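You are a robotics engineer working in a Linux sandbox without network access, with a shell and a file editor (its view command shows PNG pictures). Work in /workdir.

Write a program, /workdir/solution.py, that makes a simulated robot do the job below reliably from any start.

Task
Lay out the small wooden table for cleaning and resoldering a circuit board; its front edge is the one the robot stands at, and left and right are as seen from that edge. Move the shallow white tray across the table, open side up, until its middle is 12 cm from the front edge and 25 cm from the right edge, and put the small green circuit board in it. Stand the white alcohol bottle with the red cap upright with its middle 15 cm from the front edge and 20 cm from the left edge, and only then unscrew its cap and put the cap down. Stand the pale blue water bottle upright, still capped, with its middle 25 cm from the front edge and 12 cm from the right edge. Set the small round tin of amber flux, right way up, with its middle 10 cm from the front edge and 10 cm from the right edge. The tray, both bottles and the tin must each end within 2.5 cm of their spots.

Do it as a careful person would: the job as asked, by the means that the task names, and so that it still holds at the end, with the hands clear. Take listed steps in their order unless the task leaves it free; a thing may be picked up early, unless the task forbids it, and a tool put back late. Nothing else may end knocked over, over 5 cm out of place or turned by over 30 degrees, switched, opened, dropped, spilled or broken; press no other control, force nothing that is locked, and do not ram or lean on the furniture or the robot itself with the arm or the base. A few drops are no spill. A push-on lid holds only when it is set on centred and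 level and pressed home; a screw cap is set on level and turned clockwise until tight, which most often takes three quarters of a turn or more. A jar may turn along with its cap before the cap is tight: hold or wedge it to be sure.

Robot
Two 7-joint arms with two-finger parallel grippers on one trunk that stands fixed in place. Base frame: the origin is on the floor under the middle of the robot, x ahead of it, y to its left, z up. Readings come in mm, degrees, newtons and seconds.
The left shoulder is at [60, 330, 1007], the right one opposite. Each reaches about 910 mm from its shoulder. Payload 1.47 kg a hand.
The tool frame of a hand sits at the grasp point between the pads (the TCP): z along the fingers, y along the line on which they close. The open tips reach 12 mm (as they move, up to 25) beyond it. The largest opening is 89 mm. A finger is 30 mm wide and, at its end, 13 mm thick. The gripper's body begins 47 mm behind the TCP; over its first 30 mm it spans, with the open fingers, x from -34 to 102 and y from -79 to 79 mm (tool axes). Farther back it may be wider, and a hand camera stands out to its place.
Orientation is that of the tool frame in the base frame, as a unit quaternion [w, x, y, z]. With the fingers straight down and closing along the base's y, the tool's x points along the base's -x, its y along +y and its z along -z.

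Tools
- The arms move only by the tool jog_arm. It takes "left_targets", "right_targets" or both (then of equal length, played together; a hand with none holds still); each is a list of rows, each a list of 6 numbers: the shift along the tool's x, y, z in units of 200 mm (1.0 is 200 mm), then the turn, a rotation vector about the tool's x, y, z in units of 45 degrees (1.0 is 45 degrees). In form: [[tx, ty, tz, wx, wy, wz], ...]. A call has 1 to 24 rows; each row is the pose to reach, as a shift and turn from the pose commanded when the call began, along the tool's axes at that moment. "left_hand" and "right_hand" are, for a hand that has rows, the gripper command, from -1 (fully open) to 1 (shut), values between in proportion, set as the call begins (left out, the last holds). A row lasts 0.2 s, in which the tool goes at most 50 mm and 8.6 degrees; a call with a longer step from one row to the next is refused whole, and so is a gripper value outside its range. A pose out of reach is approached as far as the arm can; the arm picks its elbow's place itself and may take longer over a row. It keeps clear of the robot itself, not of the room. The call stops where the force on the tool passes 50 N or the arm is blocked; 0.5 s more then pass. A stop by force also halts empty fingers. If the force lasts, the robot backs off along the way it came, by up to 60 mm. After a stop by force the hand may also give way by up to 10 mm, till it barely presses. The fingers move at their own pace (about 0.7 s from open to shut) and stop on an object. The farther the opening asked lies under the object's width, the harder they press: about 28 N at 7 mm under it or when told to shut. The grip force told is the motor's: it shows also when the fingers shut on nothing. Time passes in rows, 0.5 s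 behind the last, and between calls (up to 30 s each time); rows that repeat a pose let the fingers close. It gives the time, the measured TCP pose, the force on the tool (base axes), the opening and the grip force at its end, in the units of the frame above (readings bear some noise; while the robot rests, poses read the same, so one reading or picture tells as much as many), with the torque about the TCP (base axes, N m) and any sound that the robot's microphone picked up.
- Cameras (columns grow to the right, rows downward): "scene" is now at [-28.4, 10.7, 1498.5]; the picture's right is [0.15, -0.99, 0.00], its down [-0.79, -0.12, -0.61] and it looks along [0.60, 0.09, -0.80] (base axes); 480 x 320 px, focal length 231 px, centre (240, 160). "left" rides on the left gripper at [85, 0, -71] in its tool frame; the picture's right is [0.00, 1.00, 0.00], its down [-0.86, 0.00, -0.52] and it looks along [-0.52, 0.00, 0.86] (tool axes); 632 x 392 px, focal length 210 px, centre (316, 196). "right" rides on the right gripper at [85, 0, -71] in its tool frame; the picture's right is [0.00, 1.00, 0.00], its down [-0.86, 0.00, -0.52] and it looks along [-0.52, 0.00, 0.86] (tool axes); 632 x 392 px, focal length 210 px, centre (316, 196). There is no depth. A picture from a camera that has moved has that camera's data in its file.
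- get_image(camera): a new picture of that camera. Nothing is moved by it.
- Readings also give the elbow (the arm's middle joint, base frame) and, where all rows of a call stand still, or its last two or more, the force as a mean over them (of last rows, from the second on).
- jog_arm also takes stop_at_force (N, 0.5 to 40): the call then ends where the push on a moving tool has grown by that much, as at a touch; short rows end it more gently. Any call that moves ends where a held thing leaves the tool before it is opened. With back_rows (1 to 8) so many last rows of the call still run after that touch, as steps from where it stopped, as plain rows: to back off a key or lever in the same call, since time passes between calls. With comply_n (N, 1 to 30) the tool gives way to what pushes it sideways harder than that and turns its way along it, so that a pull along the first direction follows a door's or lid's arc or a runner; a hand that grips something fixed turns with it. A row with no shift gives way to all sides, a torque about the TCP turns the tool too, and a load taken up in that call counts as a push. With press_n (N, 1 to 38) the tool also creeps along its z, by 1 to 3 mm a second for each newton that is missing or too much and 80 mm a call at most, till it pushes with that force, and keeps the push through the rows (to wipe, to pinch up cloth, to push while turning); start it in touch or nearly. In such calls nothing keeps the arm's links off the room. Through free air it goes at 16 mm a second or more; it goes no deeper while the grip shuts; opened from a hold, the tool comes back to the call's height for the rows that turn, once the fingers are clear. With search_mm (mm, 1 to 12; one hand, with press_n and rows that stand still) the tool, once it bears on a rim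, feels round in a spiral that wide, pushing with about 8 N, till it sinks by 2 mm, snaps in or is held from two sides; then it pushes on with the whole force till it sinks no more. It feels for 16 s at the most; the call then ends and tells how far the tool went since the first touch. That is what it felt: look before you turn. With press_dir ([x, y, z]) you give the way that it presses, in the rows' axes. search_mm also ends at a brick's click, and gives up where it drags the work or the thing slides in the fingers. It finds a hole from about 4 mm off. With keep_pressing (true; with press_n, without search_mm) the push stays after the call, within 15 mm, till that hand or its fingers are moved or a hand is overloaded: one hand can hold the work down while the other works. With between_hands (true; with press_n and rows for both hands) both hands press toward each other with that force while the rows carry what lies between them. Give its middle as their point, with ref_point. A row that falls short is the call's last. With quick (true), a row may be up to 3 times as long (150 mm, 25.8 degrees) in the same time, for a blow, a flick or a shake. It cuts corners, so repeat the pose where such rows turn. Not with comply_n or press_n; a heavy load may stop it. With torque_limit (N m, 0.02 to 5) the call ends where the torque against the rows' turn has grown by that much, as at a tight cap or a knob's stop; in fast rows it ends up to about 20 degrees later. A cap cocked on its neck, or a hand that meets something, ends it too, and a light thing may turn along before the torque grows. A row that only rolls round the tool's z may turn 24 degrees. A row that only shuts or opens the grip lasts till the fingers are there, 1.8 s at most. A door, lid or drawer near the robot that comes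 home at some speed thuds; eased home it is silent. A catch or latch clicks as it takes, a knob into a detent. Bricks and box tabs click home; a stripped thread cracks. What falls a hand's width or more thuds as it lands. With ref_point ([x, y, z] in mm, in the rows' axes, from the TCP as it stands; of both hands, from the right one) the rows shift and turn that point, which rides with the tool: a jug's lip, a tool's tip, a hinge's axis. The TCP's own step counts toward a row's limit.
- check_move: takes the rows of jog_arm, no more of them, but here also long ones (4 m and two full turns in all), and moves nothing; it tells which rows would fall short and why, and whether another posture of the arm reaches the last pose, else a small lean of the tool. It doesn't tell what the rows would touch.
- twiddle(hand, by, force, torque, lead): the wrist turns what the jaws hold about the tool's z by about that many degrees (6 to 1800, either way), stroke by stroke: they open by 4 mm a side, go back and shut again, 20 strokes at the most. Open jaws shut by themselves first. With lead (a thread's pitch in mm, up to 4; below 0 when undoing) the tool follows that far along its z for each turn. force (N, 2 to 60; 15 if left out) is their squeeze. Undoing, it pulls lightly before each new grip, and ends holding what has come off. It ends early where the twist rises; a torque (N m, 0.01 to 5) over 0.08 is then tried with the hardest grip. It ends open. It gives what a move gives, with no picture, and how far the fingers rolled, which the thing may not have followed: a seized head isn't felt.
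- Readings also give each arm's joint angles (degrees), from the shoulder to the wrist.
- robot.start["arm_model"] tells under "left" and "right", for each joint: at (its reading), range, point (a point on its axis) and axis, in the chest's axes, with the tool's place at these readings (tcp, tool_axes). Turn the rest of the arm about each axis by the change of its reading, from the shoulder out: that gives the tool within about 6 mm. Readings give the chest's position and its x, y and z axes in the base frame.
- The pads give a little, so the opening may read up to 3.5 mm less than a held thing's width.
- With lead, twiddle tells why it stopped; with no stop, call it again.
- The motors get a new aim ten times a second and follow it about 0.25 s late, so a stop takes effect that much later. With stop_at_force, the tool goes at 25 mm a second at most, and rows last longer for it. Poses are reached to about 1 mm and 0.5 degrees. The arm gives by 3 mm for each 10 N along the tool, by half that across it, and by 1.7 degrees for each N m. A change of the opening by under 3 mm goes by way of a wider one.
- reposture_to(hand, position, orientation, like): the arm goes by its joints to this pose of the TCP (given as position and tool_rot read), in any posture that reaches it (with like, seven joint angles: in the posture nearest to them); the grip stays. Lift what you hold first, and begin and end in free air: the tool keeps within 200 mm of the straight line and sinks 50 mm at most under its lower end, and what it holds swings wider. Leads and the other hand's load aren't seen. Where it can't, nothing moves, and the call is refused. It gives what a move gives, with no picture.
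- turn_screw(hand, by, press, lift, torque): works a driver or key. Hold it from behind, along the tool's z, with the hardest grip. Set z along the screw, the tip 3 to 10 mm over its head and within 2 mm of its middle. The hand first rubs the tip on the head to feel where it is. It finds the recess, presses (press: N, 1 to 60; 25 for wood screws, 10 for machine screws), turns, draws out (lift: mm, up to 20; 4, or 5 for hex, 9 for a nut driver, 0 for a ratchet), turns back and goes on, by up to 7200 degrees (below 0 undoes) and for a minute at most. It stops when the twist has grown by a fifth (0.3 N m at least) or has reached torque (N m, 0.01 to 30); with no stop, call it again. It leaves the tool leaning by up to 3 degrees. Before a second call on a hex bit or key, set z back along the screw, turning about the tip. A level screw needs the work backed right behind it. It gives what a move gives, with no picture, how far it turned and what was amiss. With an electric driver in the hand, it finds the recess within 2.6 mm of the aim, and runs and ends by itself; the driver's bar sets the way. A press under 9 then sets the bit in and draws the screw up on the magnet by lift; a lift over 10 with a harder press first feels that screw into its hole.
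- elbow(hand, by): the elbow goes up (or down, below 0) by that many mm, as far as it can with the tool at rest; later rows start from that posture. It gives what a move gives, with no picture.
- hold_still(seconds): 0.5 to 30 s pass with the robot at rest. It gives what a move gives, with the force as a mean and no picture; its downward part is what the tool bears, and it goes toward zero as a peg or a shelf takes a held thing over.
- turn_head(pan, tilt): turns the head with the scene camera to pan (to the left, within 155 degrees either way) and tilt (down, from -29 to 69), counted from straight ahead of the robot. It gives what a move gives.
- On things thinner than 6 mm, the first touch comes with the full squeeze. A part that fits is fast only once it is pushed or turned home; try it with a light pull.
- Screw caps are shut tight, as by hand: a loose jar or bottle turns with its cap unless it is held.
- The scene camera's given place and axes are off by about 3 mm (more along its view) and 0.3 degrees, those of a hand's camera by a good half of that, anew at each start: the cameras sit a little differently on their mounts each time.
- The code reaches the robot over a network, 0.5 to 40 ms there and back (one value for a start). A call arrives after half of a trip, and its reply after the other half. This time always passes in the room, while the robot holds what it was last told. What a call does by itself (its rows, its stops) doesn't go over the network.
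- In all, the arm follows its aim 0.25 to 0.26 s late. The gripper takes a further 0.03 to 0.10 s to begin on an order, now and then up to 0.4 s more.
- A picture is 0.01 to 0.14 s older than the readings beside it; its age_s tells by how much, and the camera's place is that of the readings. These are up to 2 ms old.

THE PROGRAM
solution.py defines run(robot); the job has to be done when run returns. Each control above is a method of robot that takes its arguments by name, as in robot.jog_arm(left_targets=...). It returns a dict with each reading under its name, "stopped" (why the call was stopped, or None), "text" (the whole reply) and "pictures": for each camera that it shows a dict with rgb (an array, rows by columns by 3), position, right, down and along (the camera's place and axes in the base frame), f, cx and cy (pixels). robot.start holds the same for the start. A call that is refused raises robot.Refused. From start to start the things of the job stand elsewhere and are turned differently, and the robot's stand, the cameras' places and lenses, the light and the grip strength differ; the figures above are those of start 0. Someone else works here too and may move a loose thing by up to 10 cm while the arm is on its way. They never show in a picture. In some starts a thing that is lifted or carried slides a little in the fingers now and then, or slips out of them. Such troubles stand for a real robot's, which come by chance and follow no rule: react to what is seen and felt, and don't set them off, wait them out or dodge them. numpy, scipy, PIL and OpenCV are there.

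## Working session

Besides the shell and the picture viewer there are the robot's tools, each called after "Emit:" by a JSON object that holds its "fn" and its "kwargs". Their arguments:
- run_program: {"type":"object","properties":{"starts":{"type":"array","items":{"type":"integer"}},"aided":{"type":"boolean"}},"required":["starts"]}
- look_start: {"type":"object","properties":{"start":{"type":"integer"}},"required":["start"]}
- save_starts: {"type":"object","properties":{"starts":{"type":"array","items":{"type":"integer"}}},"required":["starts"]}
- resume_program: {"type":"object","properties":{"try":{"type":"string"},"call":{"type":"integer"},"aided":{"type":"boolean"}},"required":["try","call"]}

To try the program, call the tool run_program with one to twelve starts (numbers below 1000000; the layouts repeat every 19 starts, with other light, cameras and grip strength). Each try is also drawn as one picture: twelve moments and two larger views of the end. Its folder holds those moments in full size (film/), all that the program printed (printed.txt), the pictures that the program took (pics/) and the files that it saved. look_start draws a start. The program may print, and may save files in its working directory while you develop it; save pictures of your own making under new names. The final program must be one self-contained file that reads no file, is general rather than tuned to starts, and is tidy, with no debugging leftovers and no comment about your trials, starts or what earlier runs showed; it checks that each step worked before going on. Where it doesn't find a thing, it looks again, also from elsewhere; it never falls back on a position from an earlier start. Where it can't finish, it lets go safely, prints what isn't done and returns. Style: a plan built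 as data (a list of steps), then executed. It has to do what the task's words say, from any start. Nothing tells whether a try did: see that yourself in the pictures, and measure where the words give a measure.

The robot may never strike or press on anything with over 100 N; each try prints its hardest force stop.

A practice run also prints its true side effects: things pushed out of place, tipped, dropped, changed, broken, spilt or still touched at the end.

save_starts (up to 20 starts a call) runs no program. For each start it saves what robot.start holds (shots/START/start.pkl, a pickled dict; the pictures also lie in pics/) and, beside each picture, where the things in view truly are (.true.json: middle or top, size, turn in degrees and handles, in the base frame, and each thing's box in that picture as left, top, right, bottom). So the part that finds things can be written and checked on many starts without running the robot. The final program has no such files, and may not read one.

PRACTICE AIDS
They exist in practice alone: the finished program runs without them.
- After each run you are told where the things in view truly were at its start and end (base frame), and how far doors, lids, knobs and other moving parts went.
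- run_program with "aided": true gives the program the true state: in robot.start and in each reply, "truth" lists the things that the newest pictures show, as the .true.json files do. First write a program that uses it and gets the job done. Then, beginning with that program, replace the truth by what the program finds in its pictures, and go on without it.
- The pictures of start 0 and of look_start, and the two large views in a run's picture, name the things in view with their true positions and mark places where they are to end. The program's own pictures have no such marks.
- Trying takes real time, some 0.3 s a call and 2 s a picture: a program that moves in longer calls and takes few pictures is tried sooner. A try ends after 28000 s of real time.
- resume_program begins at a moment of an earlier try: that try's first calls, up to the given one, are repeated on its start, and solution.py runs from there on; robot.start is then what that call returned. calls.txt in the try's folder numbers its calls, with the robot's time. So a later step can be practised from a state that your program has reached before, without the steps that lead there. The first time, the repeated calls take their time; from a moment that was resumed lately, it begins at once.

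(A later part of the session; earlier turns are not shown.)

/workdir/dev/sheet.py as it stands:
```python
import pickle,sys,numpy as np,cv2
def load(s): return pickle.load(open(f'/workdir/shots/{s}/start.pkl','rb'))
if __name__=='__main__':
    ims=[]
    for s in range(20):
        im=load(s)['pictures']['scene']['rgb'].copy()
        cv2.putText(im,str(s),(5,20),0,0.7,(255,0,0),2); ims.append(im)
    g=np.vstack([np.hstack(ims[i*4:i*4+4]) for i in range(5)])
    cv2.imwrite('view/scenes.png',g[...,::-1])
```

```bash
cd /workdir; cat > dev/zoom.py <<'E'
import sys,cv2,numpy as np,json
from sheet import load
rows=[]
for name in ['parts tray','bare logic board','flux tin','alcohol bottle','distilled water bottle']:
    row=[]
    for s in [0,2,5,6,8,10,14]:
        best=None
        for c in ['left','right']:
            for t in json.load(open(f'/workdir/shots/{s}/pics/000_{c}.true.json'))['things']:
                if t['name']==name and 'box' in t:
                    b=t['box']; a=(b[2]-b[0])*(b[3]-b[1])
                    if best is None or a>best[0]: best=(a,c,b)
        _,c,b=best
        im=load(s)['pictures'][c]['rgb']
        cx,cy=(b[0]+b[2])/2,(b[1]+b[3])/2; r=max(b[2]-b[0],b[3]-b[1])/2+6
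        k=130/r
        row.append(cv2.warpAffine(im,np.array([[k,0,130-k*cx],[0,k,130-k*cy]]),(260,260),flags=cv2.INTER_CUBIC))
    rows.append(np.hstack(row))
cv2.imwrite('/workdir/view/zoom.png',np.vstack(rows)[...,::-1])
E
cd dev; python3 zoom.py; python3 -c "
from sheet import *
import cv2
a=[cv2.resize(load(s)['pictures'][c]['rgb'],None,fx=1.5,fy=1.5,interpolation=cv2.INTER_CUBIC) for s,c in [(0,'left'),(7,'left'),(15,'left'),(15,'right')]]
cv2.imwrite('../view/a.png',np.vstack([np.hstack(a[:2]),np.hstack(a[2:])])[...,::-1])
for s in range(20): print(s,[ (c,p['f'],p['position']) for c,p in load(s)['pictures'].items()][0:2])
"
```

```text
0 [('scene', 231.0, array([ -28.4,   10.7, 1498.5])), ('right', 209.9, array([ 291.4, -108.8, 1144. ]))]
1 [('scene', 232.8, array([ -26.1,   -8.6, 1501.1])), ('right', 209.9, array([ 326.8, -210.7, 1157.5]))]
2 [('scene', 185.2, array([ -24.4,    5.8, 1502.2])), ('right', 209.9, array([ 290.9, -107.9, 1233. ]))]
3 [('scene', 193.7, array([ -25.5,  -21. , 1505.8])), ('right', 209.9, array([ 286.6, -124. , 1218.1]))]
4 [('scene', 217.5, array([ -29.6,    7.3, 1496.3])), ('right', 209.9, array([ 286.9, -120.5, 1199.7]))]
5 [('scene', 208.3, array([ -23.2,   14.1, 1506.9])), ('right', 209.9, array([ 276.5, -149.8, 1202.4]))]
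6 [('scene', 190.7, array([ -24.8,   16.9, 1505.2])), ('right', 209.9, array([ 270.6, -164.7, 1180.3]))]
7 [('scene', 212.7, array([ -23.3,   12.3, 1506.3])), ('right', 209.9, array([ 272.8, -158.2, 1231.8]))]
8 [('scene', 204.5, array([ -24.1,   15.8, 1505.9])), ('right', 209.9, array([ 351.1, -232.7, 1182.3]))]
9 [('scene', 196.0, array([ -25.8,   -6.9, 1501.4])), ('right', 209.9, array([ 303.9,  -42.2, 1165.5]))]
10 [('scene', 223.3, array([ -33. ,   17.2, 1494.4])), ('right', 209.9, array([ 285., -129., 1183.]))]
11 [('scene', 203.7, array([ -35.2,    7.1, 1490. ])), ('right', 209.9, array([ 271.8, -161.4, 1238.6]))]
12 [('scene', 183.4, array([ -21.8,    7. , 1507.7])), ('right', 209.9, array([ 284.3, -131. , 1214.4]))]
13 [('scene', 246.6, array([ -32.9,   12.4, 1493.4])), ('right', 209.9, array([ 288.1, -116.9, 1192.1]))]
14 [('scene', 221.3, array([ -24.6,   -4.6, 1502.9])), ('right', 209.9, array([ 271.7, -163. , 1227.4]))]
15 [('scene', 199.3, array([ -39.7,  -40. , 1498.1])), ('right', 209.9, array([ 307.3, -507.4, 1178.5]))]
16 [('scene', 179.7, array([ -32.4,    9.7, 1493.6])), ('right', 209.9, array([ 279.7, -141.2, 1157.2]))]
17 [('scene', 231.5, array([ -25.9,   -8.5, 1501.4])), ('right', 209.9, array([ 311.9, -237.7, 1179.7]))]
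18 [('scene', 232.3, array([ -26.8,   16.1, 1502.1])), ('right', 209.9, array([ 280.3, -139. , 1187.5]))]
19 [('scene', 214.3, array([ -25.5,    7.1, 1502. ])), ('right', 209.9, array([ 277.6, -147.8, 1216.8]))]
```

View /workdir/view/zoom.png

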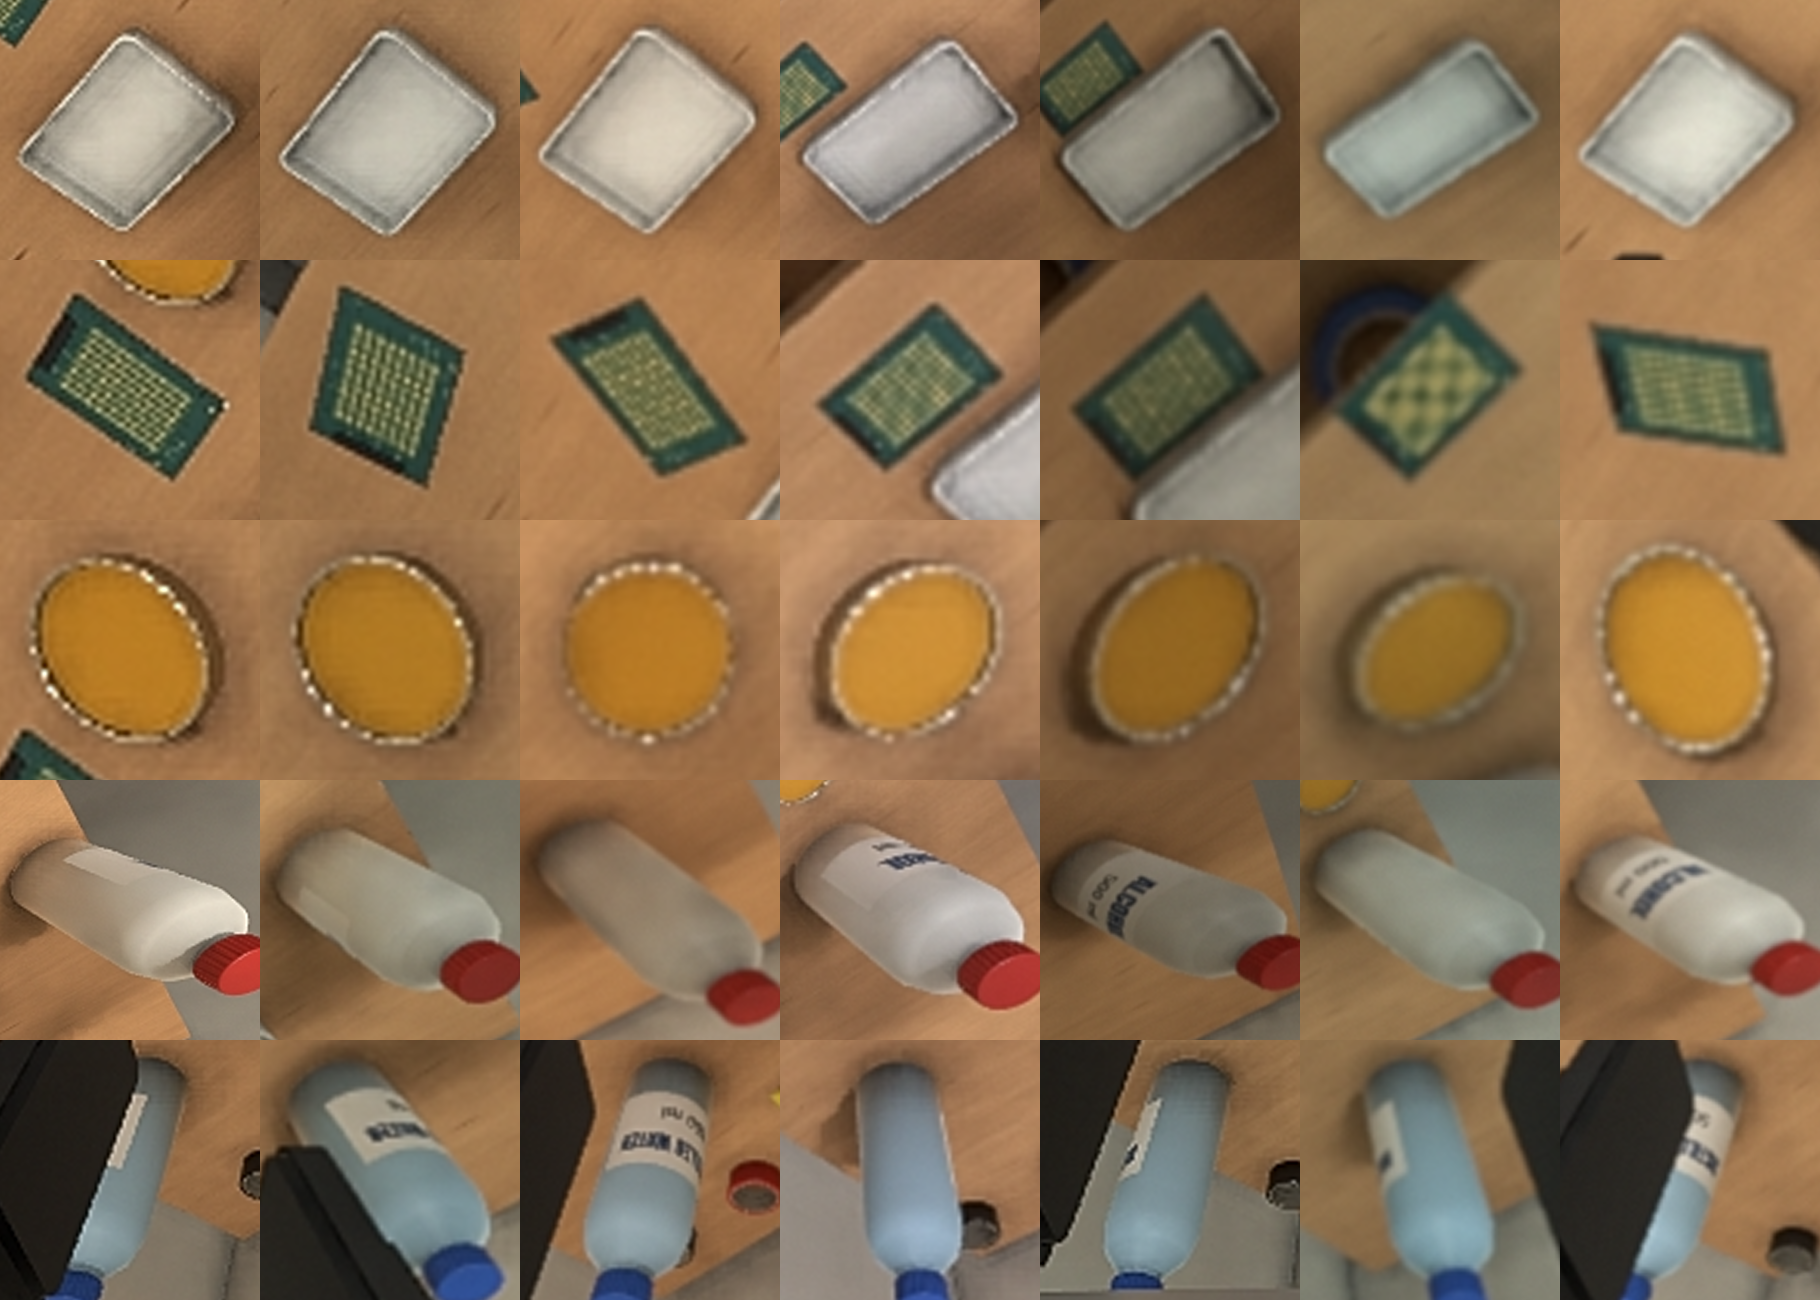

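View /workdir/view/a.png

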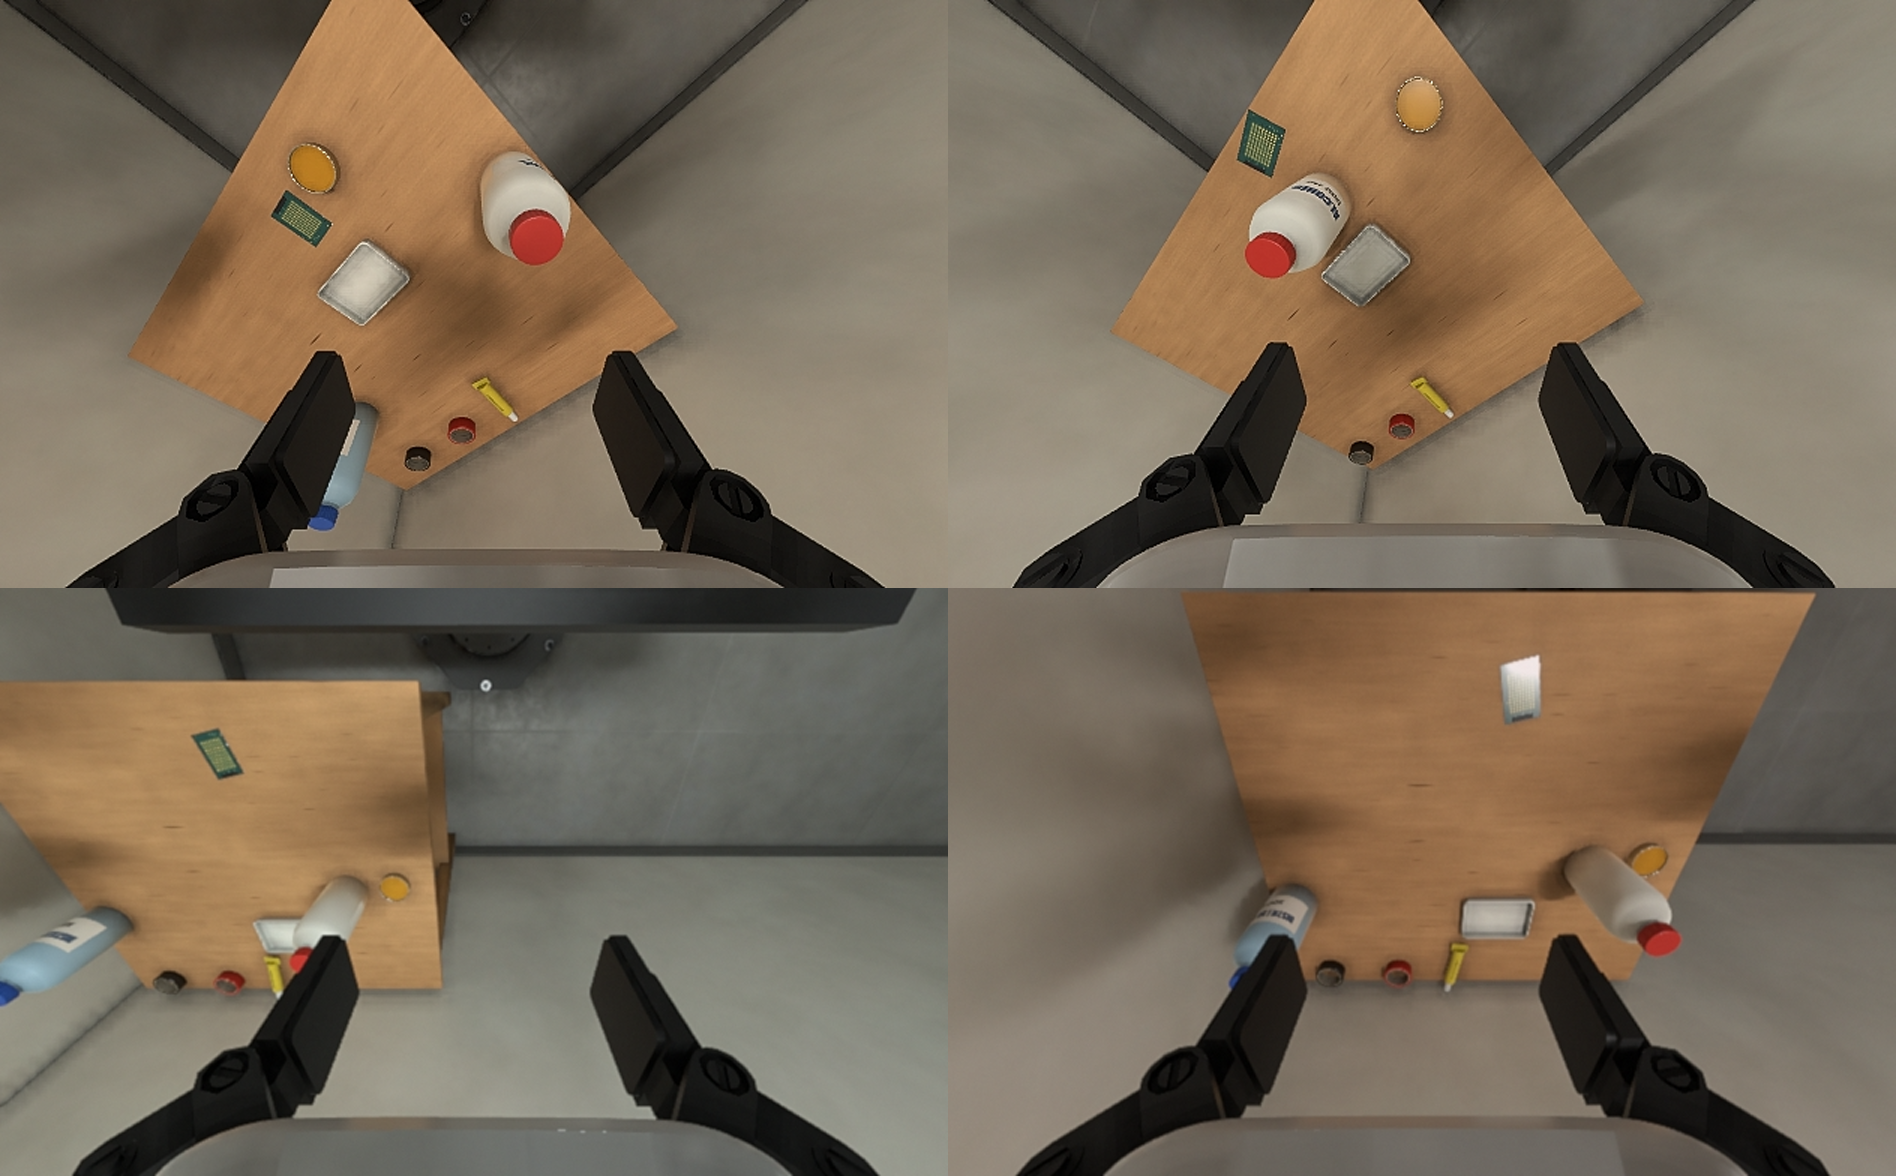

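```bash
cd /workdir; cat > solution.py <<'E'
import time, numpy as np
def run(robot):
    print([a for a in dir(robot) if not a.startswith('__')])
    print(robot.start.keys()); print(robot.start.get('truth'))
    def call(name,**k):
        t=time.time(); 
        try: r=getattr(robot,name)(**k)
        except robot.Refused as e:
            print(name,'REFUSED',e); return
        print('==',name,'%.2fs'%(time.time()-t),list(r.keys()),list(r.get('pictures',{}).keys())); print(r['text'])
        return r
    call('check_move',right_targets=[[0,0,0.2,0,0,0],[-1,0,0.2,0,0,0],[-2.5,0,0.2,0,0,0]])
    call('check_move',right_targets=[[0,0,0,0,0,1],[0,0,0,0,0,2],[0,0,0,0,0,4]])
    call('check_move',right_targets=[[0,0,0,0,0,-1],[0,0,0,0,0,-2],[0,0,0,0,0,-4]])
    call('check_move',right_targets=[[0,1.3,0,0,0,0]])
    call('jog_arm',right_targets=[[0,-0.2*i,0,0,0,0] for i in range(1,5)])
    call('jog_arm',right_targets=[[0,0,0,0,0,0.5*i] for i in range(1,5)])
    call('get_image',camera='scene')
    call('get_image',camera='right')
    call('hold_still',seconds=0.5)
    call('jog_arm',right_targets=[[0,0,0,0,0,0]],right_hand=0.0)
    call('jog_arm',right_targets=[[0,0,0,0,0,0]],right_hand=1.0)
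    call('elbow',hand='right',by=-50)
    call('turn_head',pan=0,tilt=40)
E
```

```text
(no output)
```

Emit:
{"fn": "run_program", "kwargs": {"starts": [0], "aided": true}}

```text
start 0: the program ran to its end; ended at 9 s after 13 calls; force stops 0; side effects: none; picture: runs/002_start0/film.png
truly, at the start (base frame, mm): parts tray middle [551.0, 25.0, 768.0], turned -45.0 degrees; side table top [629.0, -177.0, 760.0], turned -45.0 degrees; bare logic board middle [466.0, -37.0, 761.0], turned -132.0 degrees; alcohol bottle middle [424.0, 212.0, 846.0], turned -45.0 degrees; side table middle [658.0, 50.0, 380.0], turned -45.0 degrees; distilled water bottle middle [819.0, -31.0, 846.0], turned 63.0 degrees; flux tin middle [407.0, -3.0, 767.0], turned 176.0 degrees; lid middle [424.0, 212.0, 927.0], turned -45.0 degrees
truly, at the end (base frame, mm): parts tray middle [551.0, 25.0, 768.0], turned -45.0 degrees; side table top [629.0, -177.0, 760.0], turned -45.0 degrees; bare logic board middle [466.0, -37.0, 761.0], turned -132.0 degrees; alcohol bottle middle [424.0, 212.0, 846.0], turned -45.0 degrees; side table middle [658.0, 50.0, 380.0], turned -45.0 degrees; distilled water bottle middle [819.0, -31.0, 846.0], turned 63.0 degrees; flux tin middle [407.0, -3.0, 767.0], turned 176.0 degrees; lid middle [424.0, 212.0, 927.0], turned -45.0 degrees
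: [-33.0, -381.6, 1286.5]
right joints allow a turn about the tool's z of: [330.0, -180.0]
chest position: [-0.0, -0.1, 1007.2]
chest axes: [[1.0, 0.0, 0.0], [0.0, 1.0, 0.0], [0.0, 0.0, 1.0]]
head pan, tilt: [8.3, 52.7]
== elbow 1.21s ['stopped', 'text', 't', 'left_position', 'left_tool_rot', 'left_force', 'left_moment', 'left_gripper_width', 'left_grasp_force', 'left_joint angles', 'left_elbow', 'right_position', 'right_tool_rot', 'right_force', 'right_moment', 'right_gripper_width', 'right_grasp_force', 'right_joint angles', 'right_elbow', 'chest position', 'chest axes', 'head pan, tilt', 'truth', 'pictures'] []
t: 7.4
left_position: [430.6, 170.0, 1063.6]
left_tool_rot: [0.0, 0.0, 1.0, 0.0]
left_force: [0.6, -0.9, -0.1]
left_moment: [0.04, 0.01, 0.02]
left_gripper_width: 88.9
left_grasp_force: 0.0
left_joint angles: [92.2, -29.6, -54.1, 115.2, -23.8, 83.8, -135.2]
left_elbow: [108.2, 443.8, 1276.9]
right_position: [376.6, -268.7, 1072.9]
right_tool_rot: [0.001, 0.708, 0.706, -0.001]
right_force: [-0.1, -0.7, -0.6]
right_moment: [0.02, 0.0, -0.01]
right_gripper_width: 0.1
right_grasp_force: 22.5
right_joint angles: [74.7, -46.9, -41.2, 125.7, -29.0, 92.8, -47.6]
right_elbow: [42.8, -519.2, 1236.7]
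chest position: [0.2, -0.2, 1007.2]
chest axes: [[1.0, 0.0001, -0.0001], [-0.0001, 1.0, 0.0001], [0.0001, -0.0001, 1.0]]
head pan, tilt: [8.3, 52.7]
== turn_head 0.92s ['stopped', 'text', 't', 'left_position', 'left_tool_rot', 'left_force', 'left_moment', 'left_gripper_width', 'left_grasp_force', 'left_joint angles', 'left_elbow', 'right_position', 'right_tool_rot', 'right_force', 'right_moment', 'right_gripper_width', 'right_grasp_force', 'right_joint angles', 'right_elbow', 'chest position', 'chest axes', 'head pan, tilt', 'truth', 'pictures'] []
t: 8.6
left_position: [430.4, 170.0, 1063.7]
left_tool_rot: [0.0, 0.0, 1.0, 0.0]
left_force: [-0.2, 0.0, 0.1]
left_moment: [-0.02, 0.03, 0.01]
left_gripper_width: 88.9
left_grasp_force: 0.2
left_joint angles: [92.2, -29.6, -54.1, 115.2, -23.7, 83.8, -135.3]
left_elbow: [108.2, 443.8, 1276.9]
right_position: [376.4, -268.7, 1073.2]
right_tool_rot: [0.001, 0.708, 0.706, -0.001]
right_force: [0.4, 0.5, -0.2]
right_moment: [0.01, 0.01, -0.04]
right_gripper_width: 0.1
right_grasp_force: 22.7
right_joint angles: [74.6, -46.8, -41.2, 125.7, -28.9, 92.8, -47.7]
right_elbow: [45.5, -516.6, 1235.5]
chest position: [-0.0, -0.1, 1007.2]
chest axes: [[1.0, 0.0, 0.0], [0.0, 1.0, 0.0], [0.0, 0.0, 1.0]]
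head pan, tilt: [-0.1, 39.9]
```

```bash
cd /workdir; ls -R runs/002_start0 | head -50; cat runs/002_start0/calls.txt; grep -v -E "^(left_|chest|head)" runs/002_start0/printed.txt | sed "s/\['stopped.*'pictures'\]//" | cut -c1-600 | head -150
```

```text
runs/002_start0:
calls.txt
film
film.png
pics
printed.txt
solution.py

runs/002_start0/film:
00_0s.png
01_0s.png
02_3s.png
03_3s.png
04_3s.png
05_3s.png
06_9s.png
07_9s.png
08_9s.png
09_9s.png
10_9s.png
11_9s.png

runs/002_start0/pics:
000_left.json
000_left.png
000_right.json
000_right.png
000_scene.json
000_scene.png
007_scene.json
007_scene.png
008_right.json
008_right.png
1 0.1 s check_move
2 0.1 s check_move
3 0.1 s check_move
4 0.1 s check_move
5 1.4 s jog_arm
6 2.7 s jog_arm
7 2.7 s get_image
8 2.7 s get_image
9 3.7 s hold_still
10 4.8 s jog_arm
11 5.9 s jog_arm
12 7.4 s elbow
13 8.6 s turn_head
['Refused', '_answer', '_n', 'start']
dict_keys(['stopped', 'text', 't', 'left_position', 'left_tool_rot', 'left_force', 'left_moment', 'left_gripper_width', 'left_grasp_force', 'left_joint angles', 'left_elbow', 'right_position', 'right_tool_rot', 'right_force', 'right_moment', 'right_gripper_width', 'right_grasp_force', 'right_joint angles', 'right_elbow', 'chest position', 'chest axes', 'head pan, tilt', 'truth', 'pictures', 'arm_model'])
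[{'name': 'parts tray', 'centre': [551.0, 25.0, 768.0], 'size': [110.0, 75.0, 16.0], 'yaw': -45.0, 'tilt': 0, 'foot_top_z': [760.0, 776.0]}, {'name': 'side table', 'top': [629.0, -177.0, 760.0], 'size': [320.0, 180.0], 'yaw': -45.0}, {'name': 'bare logic board', 'centre': [466.0, -37.0, 761.0], 'size': [60.0, 42.0, 3.0], 'yaw': -132.0, 'tilt': 0, 'foot_top_z': [760.0, 763.0]}, {'name': 'alcohol bottle', 'centre': [424.0, 212.0, 846.0], 'size': [70.0, 68.0, 172.0], 'yaw': -45.0, 'tilt': 0, 'foot_top_z': [760.0, 932.0]}, {'name': 'side table', 'centre': [658.0, 50.0, 380.0], 'size': [640.0, 560.
== check_move 0.59s  []
right hand would fall short: row 3 (row 3: the arm is stretched; short by 189.0 mm and 0.0 degrees; no clear posture reaches the last pose from here)
== check_move 0.21s  []
every row is in reach
== check_move 0.43s  []
right hand would fall short: row 3 (row 3: joint 1, 7 at its end (1 is at the shoulder); short by 1.0 mm and 80.0 degrees; another posture of the arm reaches the last pose)
== check_move 0.39s  []
right hand would fall short: row 1 (row 1: the arm would meet the other arm; short by 87.0 mm and 0.0 degrees; no clear posture reaches the last pose from here; it does with the tool turned by [30.0, 0.0, 0.0] degrees about the base axes)
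== jog_arm 1.07s  []
t: 1.4
right_position: [376.3, -269.2, 1072.2]
right_tool_rot: [0.001, -0.001, 1.0, 0.002]
right_force: [-0.9, -0.5, -0.4]
right_moment: [-0.03, 0.03, -0.01]
right_gripper_width: 88.6
right_grasp_force: 0.0
right_joint angles: [45.2, -34.8, -24.9, 127.5, -13.8, 84.7, -154.5]
right_elbow: [-14.6, -433.9, 1275.2]
right joints allow a turn about the tool's z of: [360.0, -90.0]
== jog_arm 1.09s  []
t: 2.7
right_position: [376.5, -269.0, 1073.3]
right_tool_rot: [0.001, 0.71, 0.704, -0.001]
right_force: [0.3, 0.3, 0.6]
right_moment: [0.01, 0.0, 0.02]
right_gripper_width: 88.6
right_grasp_force: 0.1
right_joint angles: [23.7, -31.0, -9.4, 127.6, -5.0, 83.1, -73.3]
right_elbow: [-33.0, -381.6, 1286.5]
right joints allow a turn about the tool's z of: [330.0, -180.0]
== get_image 0.91s  ['scene']
taken
== get_image 0.73s  ['right']
taken
== hold_still 0.75s  []
t: 3.7
right_position: [376.3, -268.7, 1073.2]
right_tool_rot: [0.001, 0.708, 0.706, -0.001]
right_force: [-0.3, -0.9, 0.2]
right_mean force: [0.04, -0.07, -0.09]
right_moment: [0.05, 0.02, -0.05]
right_gripper_width: 88.6
right_grasp_force: 0.2
right_joint angles: [23.9, -31.0, -9.5, 127.6, -5.1, 83.1, -73.6]
right_elbow: [-33.0, -381.6, 1286.5]
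== jog_arm 0.91s  []
t: 4.8
right_position: [376.4, -268.7, 1073.2]
right_tool_rot: [0.001, 0.708, 0.706, -0.001]
right_force: [-0.5, 0.2, -0.7]
right_mean force: [0.01, 0.08, 0.03]
right_moment: [-0.01, -0.01, -0.05]
right_gripper_width: 44.2
right_grasp_force: 0.0
right_joint angles: [23.9, -31.0, -9.5, 127.6, -5.1, 83.1, -73.6]
right_elbow: [-33.0, -381.6, 1286.5]
right joints allow a turn about the tool's z of: [330.0, -180.0]
== jog_arm 0.86s  []
t: 5.9
right_position: [376.4, -268.7, 1073.2]
right_tool_rot: [0.001, 0.708, 0.706, -0.001]
right_force: [1.1, -0.1, 0.2]
right_mean force: [-0.02, 0.16, 0.05]
right_moment: [0.01, -0.01, 0.0]
right_gripper_width: 0.1
right_grasp_force: 22.6
right_joint angles: [23.9, -31.0, -9.5, 127.6, -5.1, 83.1, -73.6]
right_elbow: [-33.0, -381.6, 1286.5]
right joints allow a turn about the tool's z of: [330.0, -180.0]
== elbow 1.21s  []
t: 7.4
right_position: [376.6, -268.7, 1072.9]
right_tool_rot: [0.001, 0.708, 0.706, -0.001]
right_force: [-0.1, -0.7, -0.6]
right_moment: [0.02, 0.0, -0.01]
right_gripper_width: 0.1
right_grasp_force: 22.5
right_joint angles: [74.7, -46.9, -41.2, 125.7, -29.0, 92.8, -47.6]
right_elbow: [42.8, -519.2, 1236.7]
== turn_head 0.92s  []
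t: 8.6
right_position: [376.4, -268.7, 1073.2]
right_tool_rot: [0.001, 0.708, 0.706, -0.001]
right_force: [0.4, 0.5, -0.2]
right_moment: [0.01, 0.01, -0.04]
right_gripper_width: 0.1
right_grasp_force: 22.7
right_joint angles: [74.6, -46.8, -41.2, 125.7, -28.9, 92.8, -47.7]
right_elbow: [45.5, -516.6, 1235.5]
```

View /workdir/runs/002_start0/film.png

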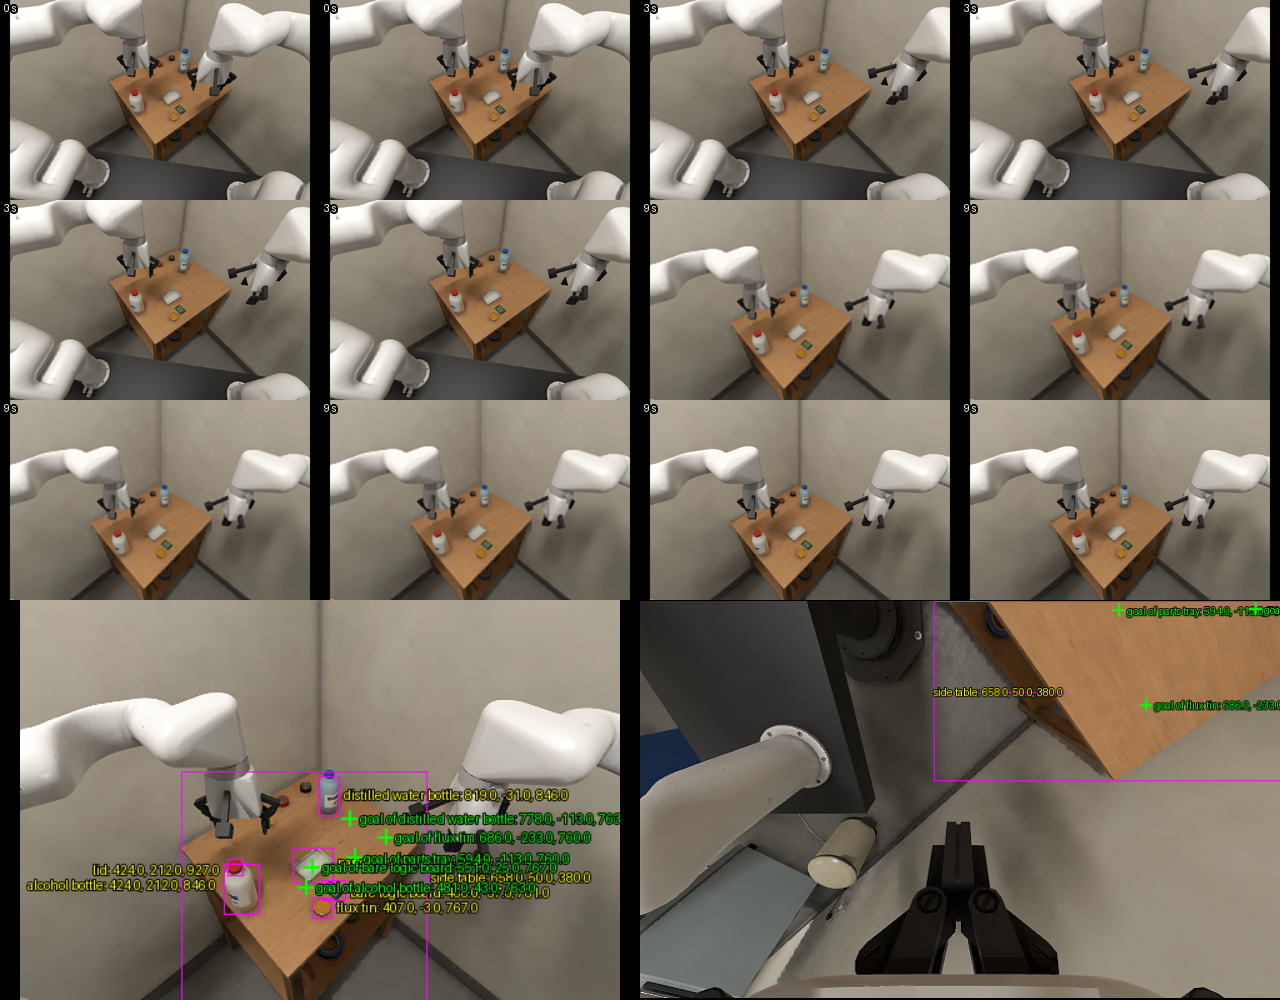

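```bash
cd /workdir; cat > dev/mini.py <<'E'
import numpy as np, time, pickle
from scipy.spatial.transform import Rotation as Rot
class Mini:
    def __init__(s,robot): s.r=robot; s.last=robot.start
    def pose(s,h):
        q=s.last[h+'_tool_rot']; return np.array(s.last[h+'_position']),Rot.from_quat([*q[1:],q[0]]).as_matrix()
    def call(s,name,**k):
        r=getattr(s.r,name)(**k)
        if 'left_position' in r: s.last=r
        return r
    def grip(s,h,w,n=1):
        r=s.call('jog_arm',**{h+'_targets':[[0]*6]*n,h+'_hand':float(np.clip(1-2*w/88.9,-1,1))})
        print('grip',h,w,r[h+'_gripper_width'],r[h+'_grasp_force'],r[h+'_force'],r['stopped'])
    def move(s,h,p,R=None,step=35,astep=7,**k):
        p0,R0=s.pose(h); R=R0 if R is None else R; p=np.array(p,float)
        rv=Rot.from_matrix(R0.T@R).as_rotvec(degrees=True)
        n=int(max(1,np.ceil(np.linalg.norm(p-p0)/step),np.ceil(np.linalg.norm(rv)/astep)))
        P=[(p0+(p-p0)*i/n,R0@Rot.from_rotvec(rv*i/n,degrees=True).as_matrix()) for i in range(1,n+1)]
        P.append(P[-1])
        while P:
            c,P=P[:24],P[24:]; a,A=s.pose(h)
            rows=[[*(A.T@(x-a)/200),*(Rot.from_matrix(A.T@X).as_rotvec(degrees=True)/45)] for x,X in c]
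            r=s.call('jog_arm',**{h+'_targets':[[float(v) for v in row] for row in rows]},**k)
            if r['stopped']: break
        a,A=s.pose(h)
        print('move',h,np.round(p),'err',np.round(a-p,1),round(np.degrees(Rot.from_matrix(A.T@R).magnitude()),1),'J',r[h+'_joint angles'],'F',r[h+'_force'],'w',r[h+'_gripper_width'],r['stopped'],[l for l in r['text'].split('\n') if ': ' not in l or not l.startswith(('left_','right_','chest','head','t:','left joints','right joints'))])
        return r
    def pic(s,c): return s.r.get_image(camera=c)
def ori(az,tilt=0):
    """camera side (tool x) toward azimuth az; fingers lean toward it by tilt"""
    a,t=np.radians([az,tilt]); e=np.array([np.cos(a),np.sin(a),0]); u=np.array([0,0,1.])
    z=e*np.sin(t)-u*np.cos(t); x=e*np.cos(t)+u*np.sin(t)
    return np.c_[x,np.cross(z,x),z]
E
cat dev/mini.py > solution.py; cat >> solution.py <<'E'
def run(robot):
    m=Mini(robot)
    m.move('left',[430,200,1100])
    m.move('left',[430,200,1100],ori(90,0))
    m.move('left',[430,130,1120],ori(90,-59))
    m.move('right',[430,-130,1030],ori(180))
    m.pic('left')
    for az in [-90,0,90]:
        m.move('right',[430,-130,1030],ori(az)); m.pic('left')
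        if az==-90:
            for w in [60,35]:
                m.grip('right',w); m.pic('left')
            m.grip('right',89)
    m.move('right',[430,-130,1030],ori(0))
    m.move('right',[430,-130,1030],ori(-90))
    m.move('left',[430,130,1060],ori(90,-59))
    m.move('right',[430,-60,1060],ori(-90)); m.pic('left')
    m.grip('right',50); m.pic('left')
    m.move('right',[430,-60,1060],ori(0)); m.pic('left')
    m.move('right',[430,-60,1060],ori(-90))
    m.move('left',[430,250,1200],ori(90,-59))
    m.move('right',[376,-109,1073],ori(180))
    m.grip('right',89)
    m.move('left',[470,230,1100],ori(90,0))
    m.move('left',[300,300,1100],ori(90,0))
    m.move('right',[520,-40,900],ori(180)); m.pic('right')
    m.move('right',[520,-40,840],ori(180)); m.pic('right')
    m.move('right',[470,30,860],ori(-90)); m.pic('right')
    m.move('right',[430,0,1000],ori(-90))
    m.move('right',[430,80,910],ori(-90,-50)); m.pic('right')
E
```

```text
(no output)
```

Emit:
{"fn": "run_program", "kwargs": {"starts": [0], "aided": true}}

```text
start 0: the program ran to its end; ended at 56 s after 41 calls; force stops 0; side effects: none; picture: runs/003_start0/film.png
truly, at the start (base frame, mm): parts tray middle [551.0, 25.0, 768.0], turned -45.0 degrees; side table top [629.0, -177.0, 760.0], turned -45.0 degrees; bare logic board middle [466.0, -37.0, 761.0], turned -132.0 degrees; alcohol bottle middle [424.0, 212.0, 846.0], turned -45.0 degrees; side table middle [658.0, 50.0, 380.0], turned -45.0 degrees; distilled water bottle middle [819.0, -31.0, 846.0], turned 63.0 degrees; flux tin middle [407.0, -3.0, 767.0], turned 176.0 degrees; lid middle [424.0, 212.0, 927.0], turned -45.0 degrees
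truly, at the end (base frame, mm): parts tray middle [551.0, 25.0, 768.0], turned -45.0 degrees; side table top [629.0, -177.0, 760.0], turned -45.0 degrees; bare logic board middle [466.0, -37.0, 761.0], turned -132.0 degrees; alcohol bottle middle [424.0, 212.0, 846.0], turned -45.0 degrees; side table middle [658.0, 50.0, 380.0], turned -45.0 degrees; distilled water bottle middle [819.0, -31.0, 846.0], turned 63.0 degrees; flux tin middle [407.0, -3.0, 767.0], turned 176.0 degrees; lid middle [424.0, 212.0, 927.0], turned -45.0 degrees; glue tube middle [776.0, 211.0, 770.0], turned 35.0 degrees; lid middle [819.0, -31.0, 927.0], turned 63.0 degrees
ight [ 430. -130. 1030.] err [-0.2  0.3  1. ] 0.3 J [120.0, -49.6, -64.6, 115.1, -43.5, 90.9, 155.1] F [0.1, -0.5, -0.1] w 88.6 None []
move left [ 430.  130. 1060.] err [-0.6 44.6 46.2] 38.3 J [175.2, -108.0, -3.8, 109.2, -86.5, 155.4, -175.3] F [0.2, 0.7, 0.3] w 88.9 None ['left hand out of reach, approached as far as the arm can: row 1 (row 1: joint 1, 7 at its end (1 is at the shoulder); short by 10.0 mm and 6.0 degrees)']
move right [ 430.  -60. 1060.] err [ 1.1 -0.2  1.2] 0.1 J [134.4, -41.6, -71.6, 103.4, -39.0, 91.6, 156.9] F [0.0, 0.8, -0.2] w 88.6 None []
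grip right 50 49.8 0.1 [-0.2, 0.1, 0.0] None
move right [ 430.  -60. 1060.] err [-1.  -0.3 -2.2] 0.0 J [143.8, -59.3, -65.1, 102.1, -53.6, 104.3, 77.5] F [0.3, -0.2, 0.2] w 49.4 None []
move right [ 430.  -60. 1060.] err [ 0.3 -0.3  0.2] 0.2 J [134.7, -41.7, -71.7, 103.4, -39.2, 91.8, 157.2] F [0.2, 0.0, -0.4] w 49.4 None []
move left [ 430.  250. 1200.] err [ -2.1 -68.8 -86.8] 35.2 J [174.6, -108.4, -1.9, 109.4, -85.0, 154.1, -175.5] F [0.4, -0.4, 0.3] w 88.9 None ['left hand out of reach, approached as far as the arm can: row 1 (row 1: joint 1, 7 at its end (1 is at the shoulder); short by 11.0 mm and 3.0 degrees)']
move right [ 376. -109. 1073.] err [0.1 0.5 0.7] 0.2 J [-54.5, -53.4, 55.6, 114.1, 42.3, 99.6, 175.3] F [0.4, -0.2, 0.9] w 49.9 None []
grip right 89 88.8 0.1 [-0.2, 0.2, 0.0] None
move left [ 470.  230. 1100.] err [-41.2 -45.9  11.5] 23.4 J [175.3, -108.1, -1.3, 108.7, -85.4, 155.7, -175.4] F [0.1, 0.4, 0.5] w 88.9 None ['left hand out of reach, approached as far as the arm can: row 1 (row 1: joint 1, 7 at its end (1 is at the shoulder); short by 13.0 mm and 5.0 degrees)']
move left [ 300.  300. 1100.] err [0.1 1.  0.3] 0.1 J [150.7, -99.5, -14.8, 118.3, -39.3, 156.5, -153.8] F [-0.2, -1.0, 0.9] w 88.9 None []
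move right [520. -40. 900.] err [ 0.2 -0.1  0.2] 0.4 J [-86.5, -64.4, 88.9, 100.2, 64.4, 86.8, 173.8] F [-0.1, 0.0, 0.6] w 88.8 None []
move right [520. -40. 840.] err [ 0.6 -1.1  0. ] 0.5 J [-86.4, -67.9, 94.2, 104.2, 69.6, 80.7, 172.1] F [0.1, -0.1, 0.9] w 88.8 None []
move right [470.  30. 860.] err [-1.4  0.9 -0.9] 0.1 J [-78.1, -58.2, 98.9, 103.5, 60.2, 75.5, 94.7] F [0.1, -0.2, -0.7] w 88.8 None []
move right [ 430.    0. 1000.] err [ 0.4  0.7 -0.6] 0.2 J [-66.5, -49.3, 80.6, 103.2, 48.4, 88.3, 97.4] F [0.4, -0.6, -0.1] w 88.8 None []
move right [430.  80. 910.] err [ 0.7 -1.6  2.1] 0.4 J [-70.5, -34.4, 98.1, 127.7, 98.7, 67.9, 63.2] F [0.6, -0.6, -1.2] w 88.8 None []
```

```bash
cd /workdir; cut -c1-260 runs/003_start0/printed.txt | head -20; ls runs/003_start0/pics | grep png; cat > dev/mont.py <<'E'
import sys,cv2,numpy as np
out,cols,scale=sys.argv[1],int(sys.argv[2]),float(sys.argv[3])
ims=[]
for f in sys.argv[4:]:
    im=cv2.imread(f); im=cv2.resize(im,None,fx=scale,fy=scale,interpolation=cv2.INTER_CUBIC if scale>1 else cv2.INTER_AREA)
    cv2.putText(im,f.split('/')[-1],(4,14),0,0.5,(0,0,255),1); ims.append(im)
H=max(i.shape[0] for i in ims);W=max(i.shape[1] for i in ims)
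ims=[np.pad(i,((0,H-i.shape[0]),(0,W-i.shape[1]),(0,0))) for i in ims]
while len(ims)%cols: ims.append(ims[0]*0)
cv2.imwrite(out,np.vstack([np.hstack(ims[i:i+cols]) for i in range(0,len(ims),cols)]))
E
python3 dev/mont.py view/a.png 3 0.8 $(ls runs/003_start0/pics/*.png | grep -v 000_)
```

```text
move left [ 430.  200. 1100.] err [-0.3  0.4 -1. ] 0.1 J [89.3, -32.2, -51.3, 110.9, -24.6, 90.4, -137.5] F [-0.1, 0.3, -0.4] w 88.9 None []
move left [ 430.  200. 1100.] err [-0.1  0.   1.1] 6.3 J [161.6, -94.7, -24.5, 101.2, -76.8, 154.9, -175.5] F [-0.3, 0.6, 0.1] w 88.9 None ["left hand out of reach, approached as far as the arm can: row 13 (row 13: the arm would meet the robot's body; short by
move left [ 430.  130. 1120.] err [ -0.4  45.2 -12.5] 38.6 J [175.5, -107.6, -3.7, 108.7, -86.5, 155.9, -175.2] F [-0.9, -0.1, -0.1] w 88.9 None ['left hand out of reach, approached as far as the arm can: row 4 (row 4: joint 1, 7 at its end (1 is at the should
move right [ 430. -130. 1030.] err [ 0.4 -0.2 -0.7] 0.0 J [51.2, -12.0, -20.8, 118.5, -4.5, 72.8, -147.8] F [-0.3, 0.3, -0.2] w 88.6 None []
move right [ 430. -130. 1030.] err [-0.5  1.   0.4] 4.1 J [166.7, -104.5, -30.9, 109.2, -85.5, 149.9, -175.6] F [0.1, 0.2, -0.1] w 88.6 None ["right hand out of reach, approached as far as the arm can: row 13 (row 13: the arm would meet the robot's body; short
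grip right 60 60.3 0.1 [-0.4, 0.3, 0.2] None
grip right 35 34.8 0.0 [-0.2, 0.0, 0.2] None
grip right 89 88.6 0.1 [0.2, 0.1, 0.4] None
move right [ 430. -130. 1030.] err [-0.4  0.6  0.4] 94.1 J [166.6, -104.4, -31.0, 109.2, -85.4, 149.9, -175.6] F [-0.3, -0.5, -0.4] w 88.6 None ['right hand out of reach, approached as far as the arm can: row 1 (row 1: joint 7 at its end (1 is at the shoulder)
move right [ 430. -130. 1030.] err [-0.7  0.  -0.4] 0.6 J [139.6, -79.8, -54.8, 111.7, -64.5, 117.1, -8.8] F [-1.0, 0.4, -0.2] w 88.6 None []
move right [ 430. -130. 1030.] err [-0.1 -0.2 -0.2] 0.5 J [130.9, -66.0, -61.0, 113.0, -55.8, 104.8, 74.8] F [0.0, -0.4, -1.0] w 88.6 None []
move right [ 430. -130. 1030.] err [-0.2  0.3  1. ] 0.3 J [120.0, -49.6, -64.6, 115.1, -43.5, 90.9, 155.1] F [0.1, -0.5, -0.1] w 88.6 None []
move left [ 430.  130. 1060.] err [-0.6 44.6 46.2] 38.3 J [175.2, -108.0, -3.8, 109.2, -86.5, 155.4, -175.3] F [0.2, 0.7, 0.3] w 88.9 None ['left hand out of reach, approached as far as the arm can: row 1 (row 1: joint 1, 7 at its end (1 is at the shoulder); s
move right [ 430.  -60. 1060.] err [ 1.1 -0.2  1.2] 0.1 J [134.4, -41.6, -71.6, 103.4, -39.0, 91.6, 156.9] F [0.0, 0.8, -0.2] w 88.6 None []
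grip right 50 49.8 0.1 [-0.2, 0.1, 0.0] None
move right [ 430.  -60. 1060.] err [-1.  -0.3 -2.2] 0.0 J [143.8, -59.3, -65.1, 102.1, -53.6, 104.3, 77.5] F [0.3, -0.2, 0.2] w 49.4 None []
move right [ 430.  -60. 1060.] err [ 0.3 -0.3  0.2] 0.2 J [134.7, -41.7, -71.7, 103.4, -39.2, 91.8, 157.2] F [0.2, 0.0, -0.4] w 49.4 None []
move left [ 430.  250. 1200.] err [ -2.1 -68.8 -86.8] 35.2 J [174.6, -108.4, -1.9, 109.4, -85.0, 154.1, -175.5] F [0.4, -0.4, 0.3] w 88.9 None ['left hand out of reach, approached as far as the arm can: row 1 (row 1: joint 1, 7 at its end (1 is at the shoulder
move right [ 376. -109. 1073.] err [0.1 0.5 0.7] 0.2 J [-54.5, -53.4, 55.6, 114.1, 42.3, 99.6, 175.3] F [0.4, -0.2, 0.9] w 49.9 None []
grip right 89 88.8 0.1 [-0.2, 0.2, 0.0] None
000_left.png
000_right.png
000_scene.png
006_left.png
008_left.png
011_left.png
013_left.png
016_left.png
020_left.png
026_left.png
028_left.png
031_left.png
041_right.png
043_right.png
045_right.png
049_right.png
```

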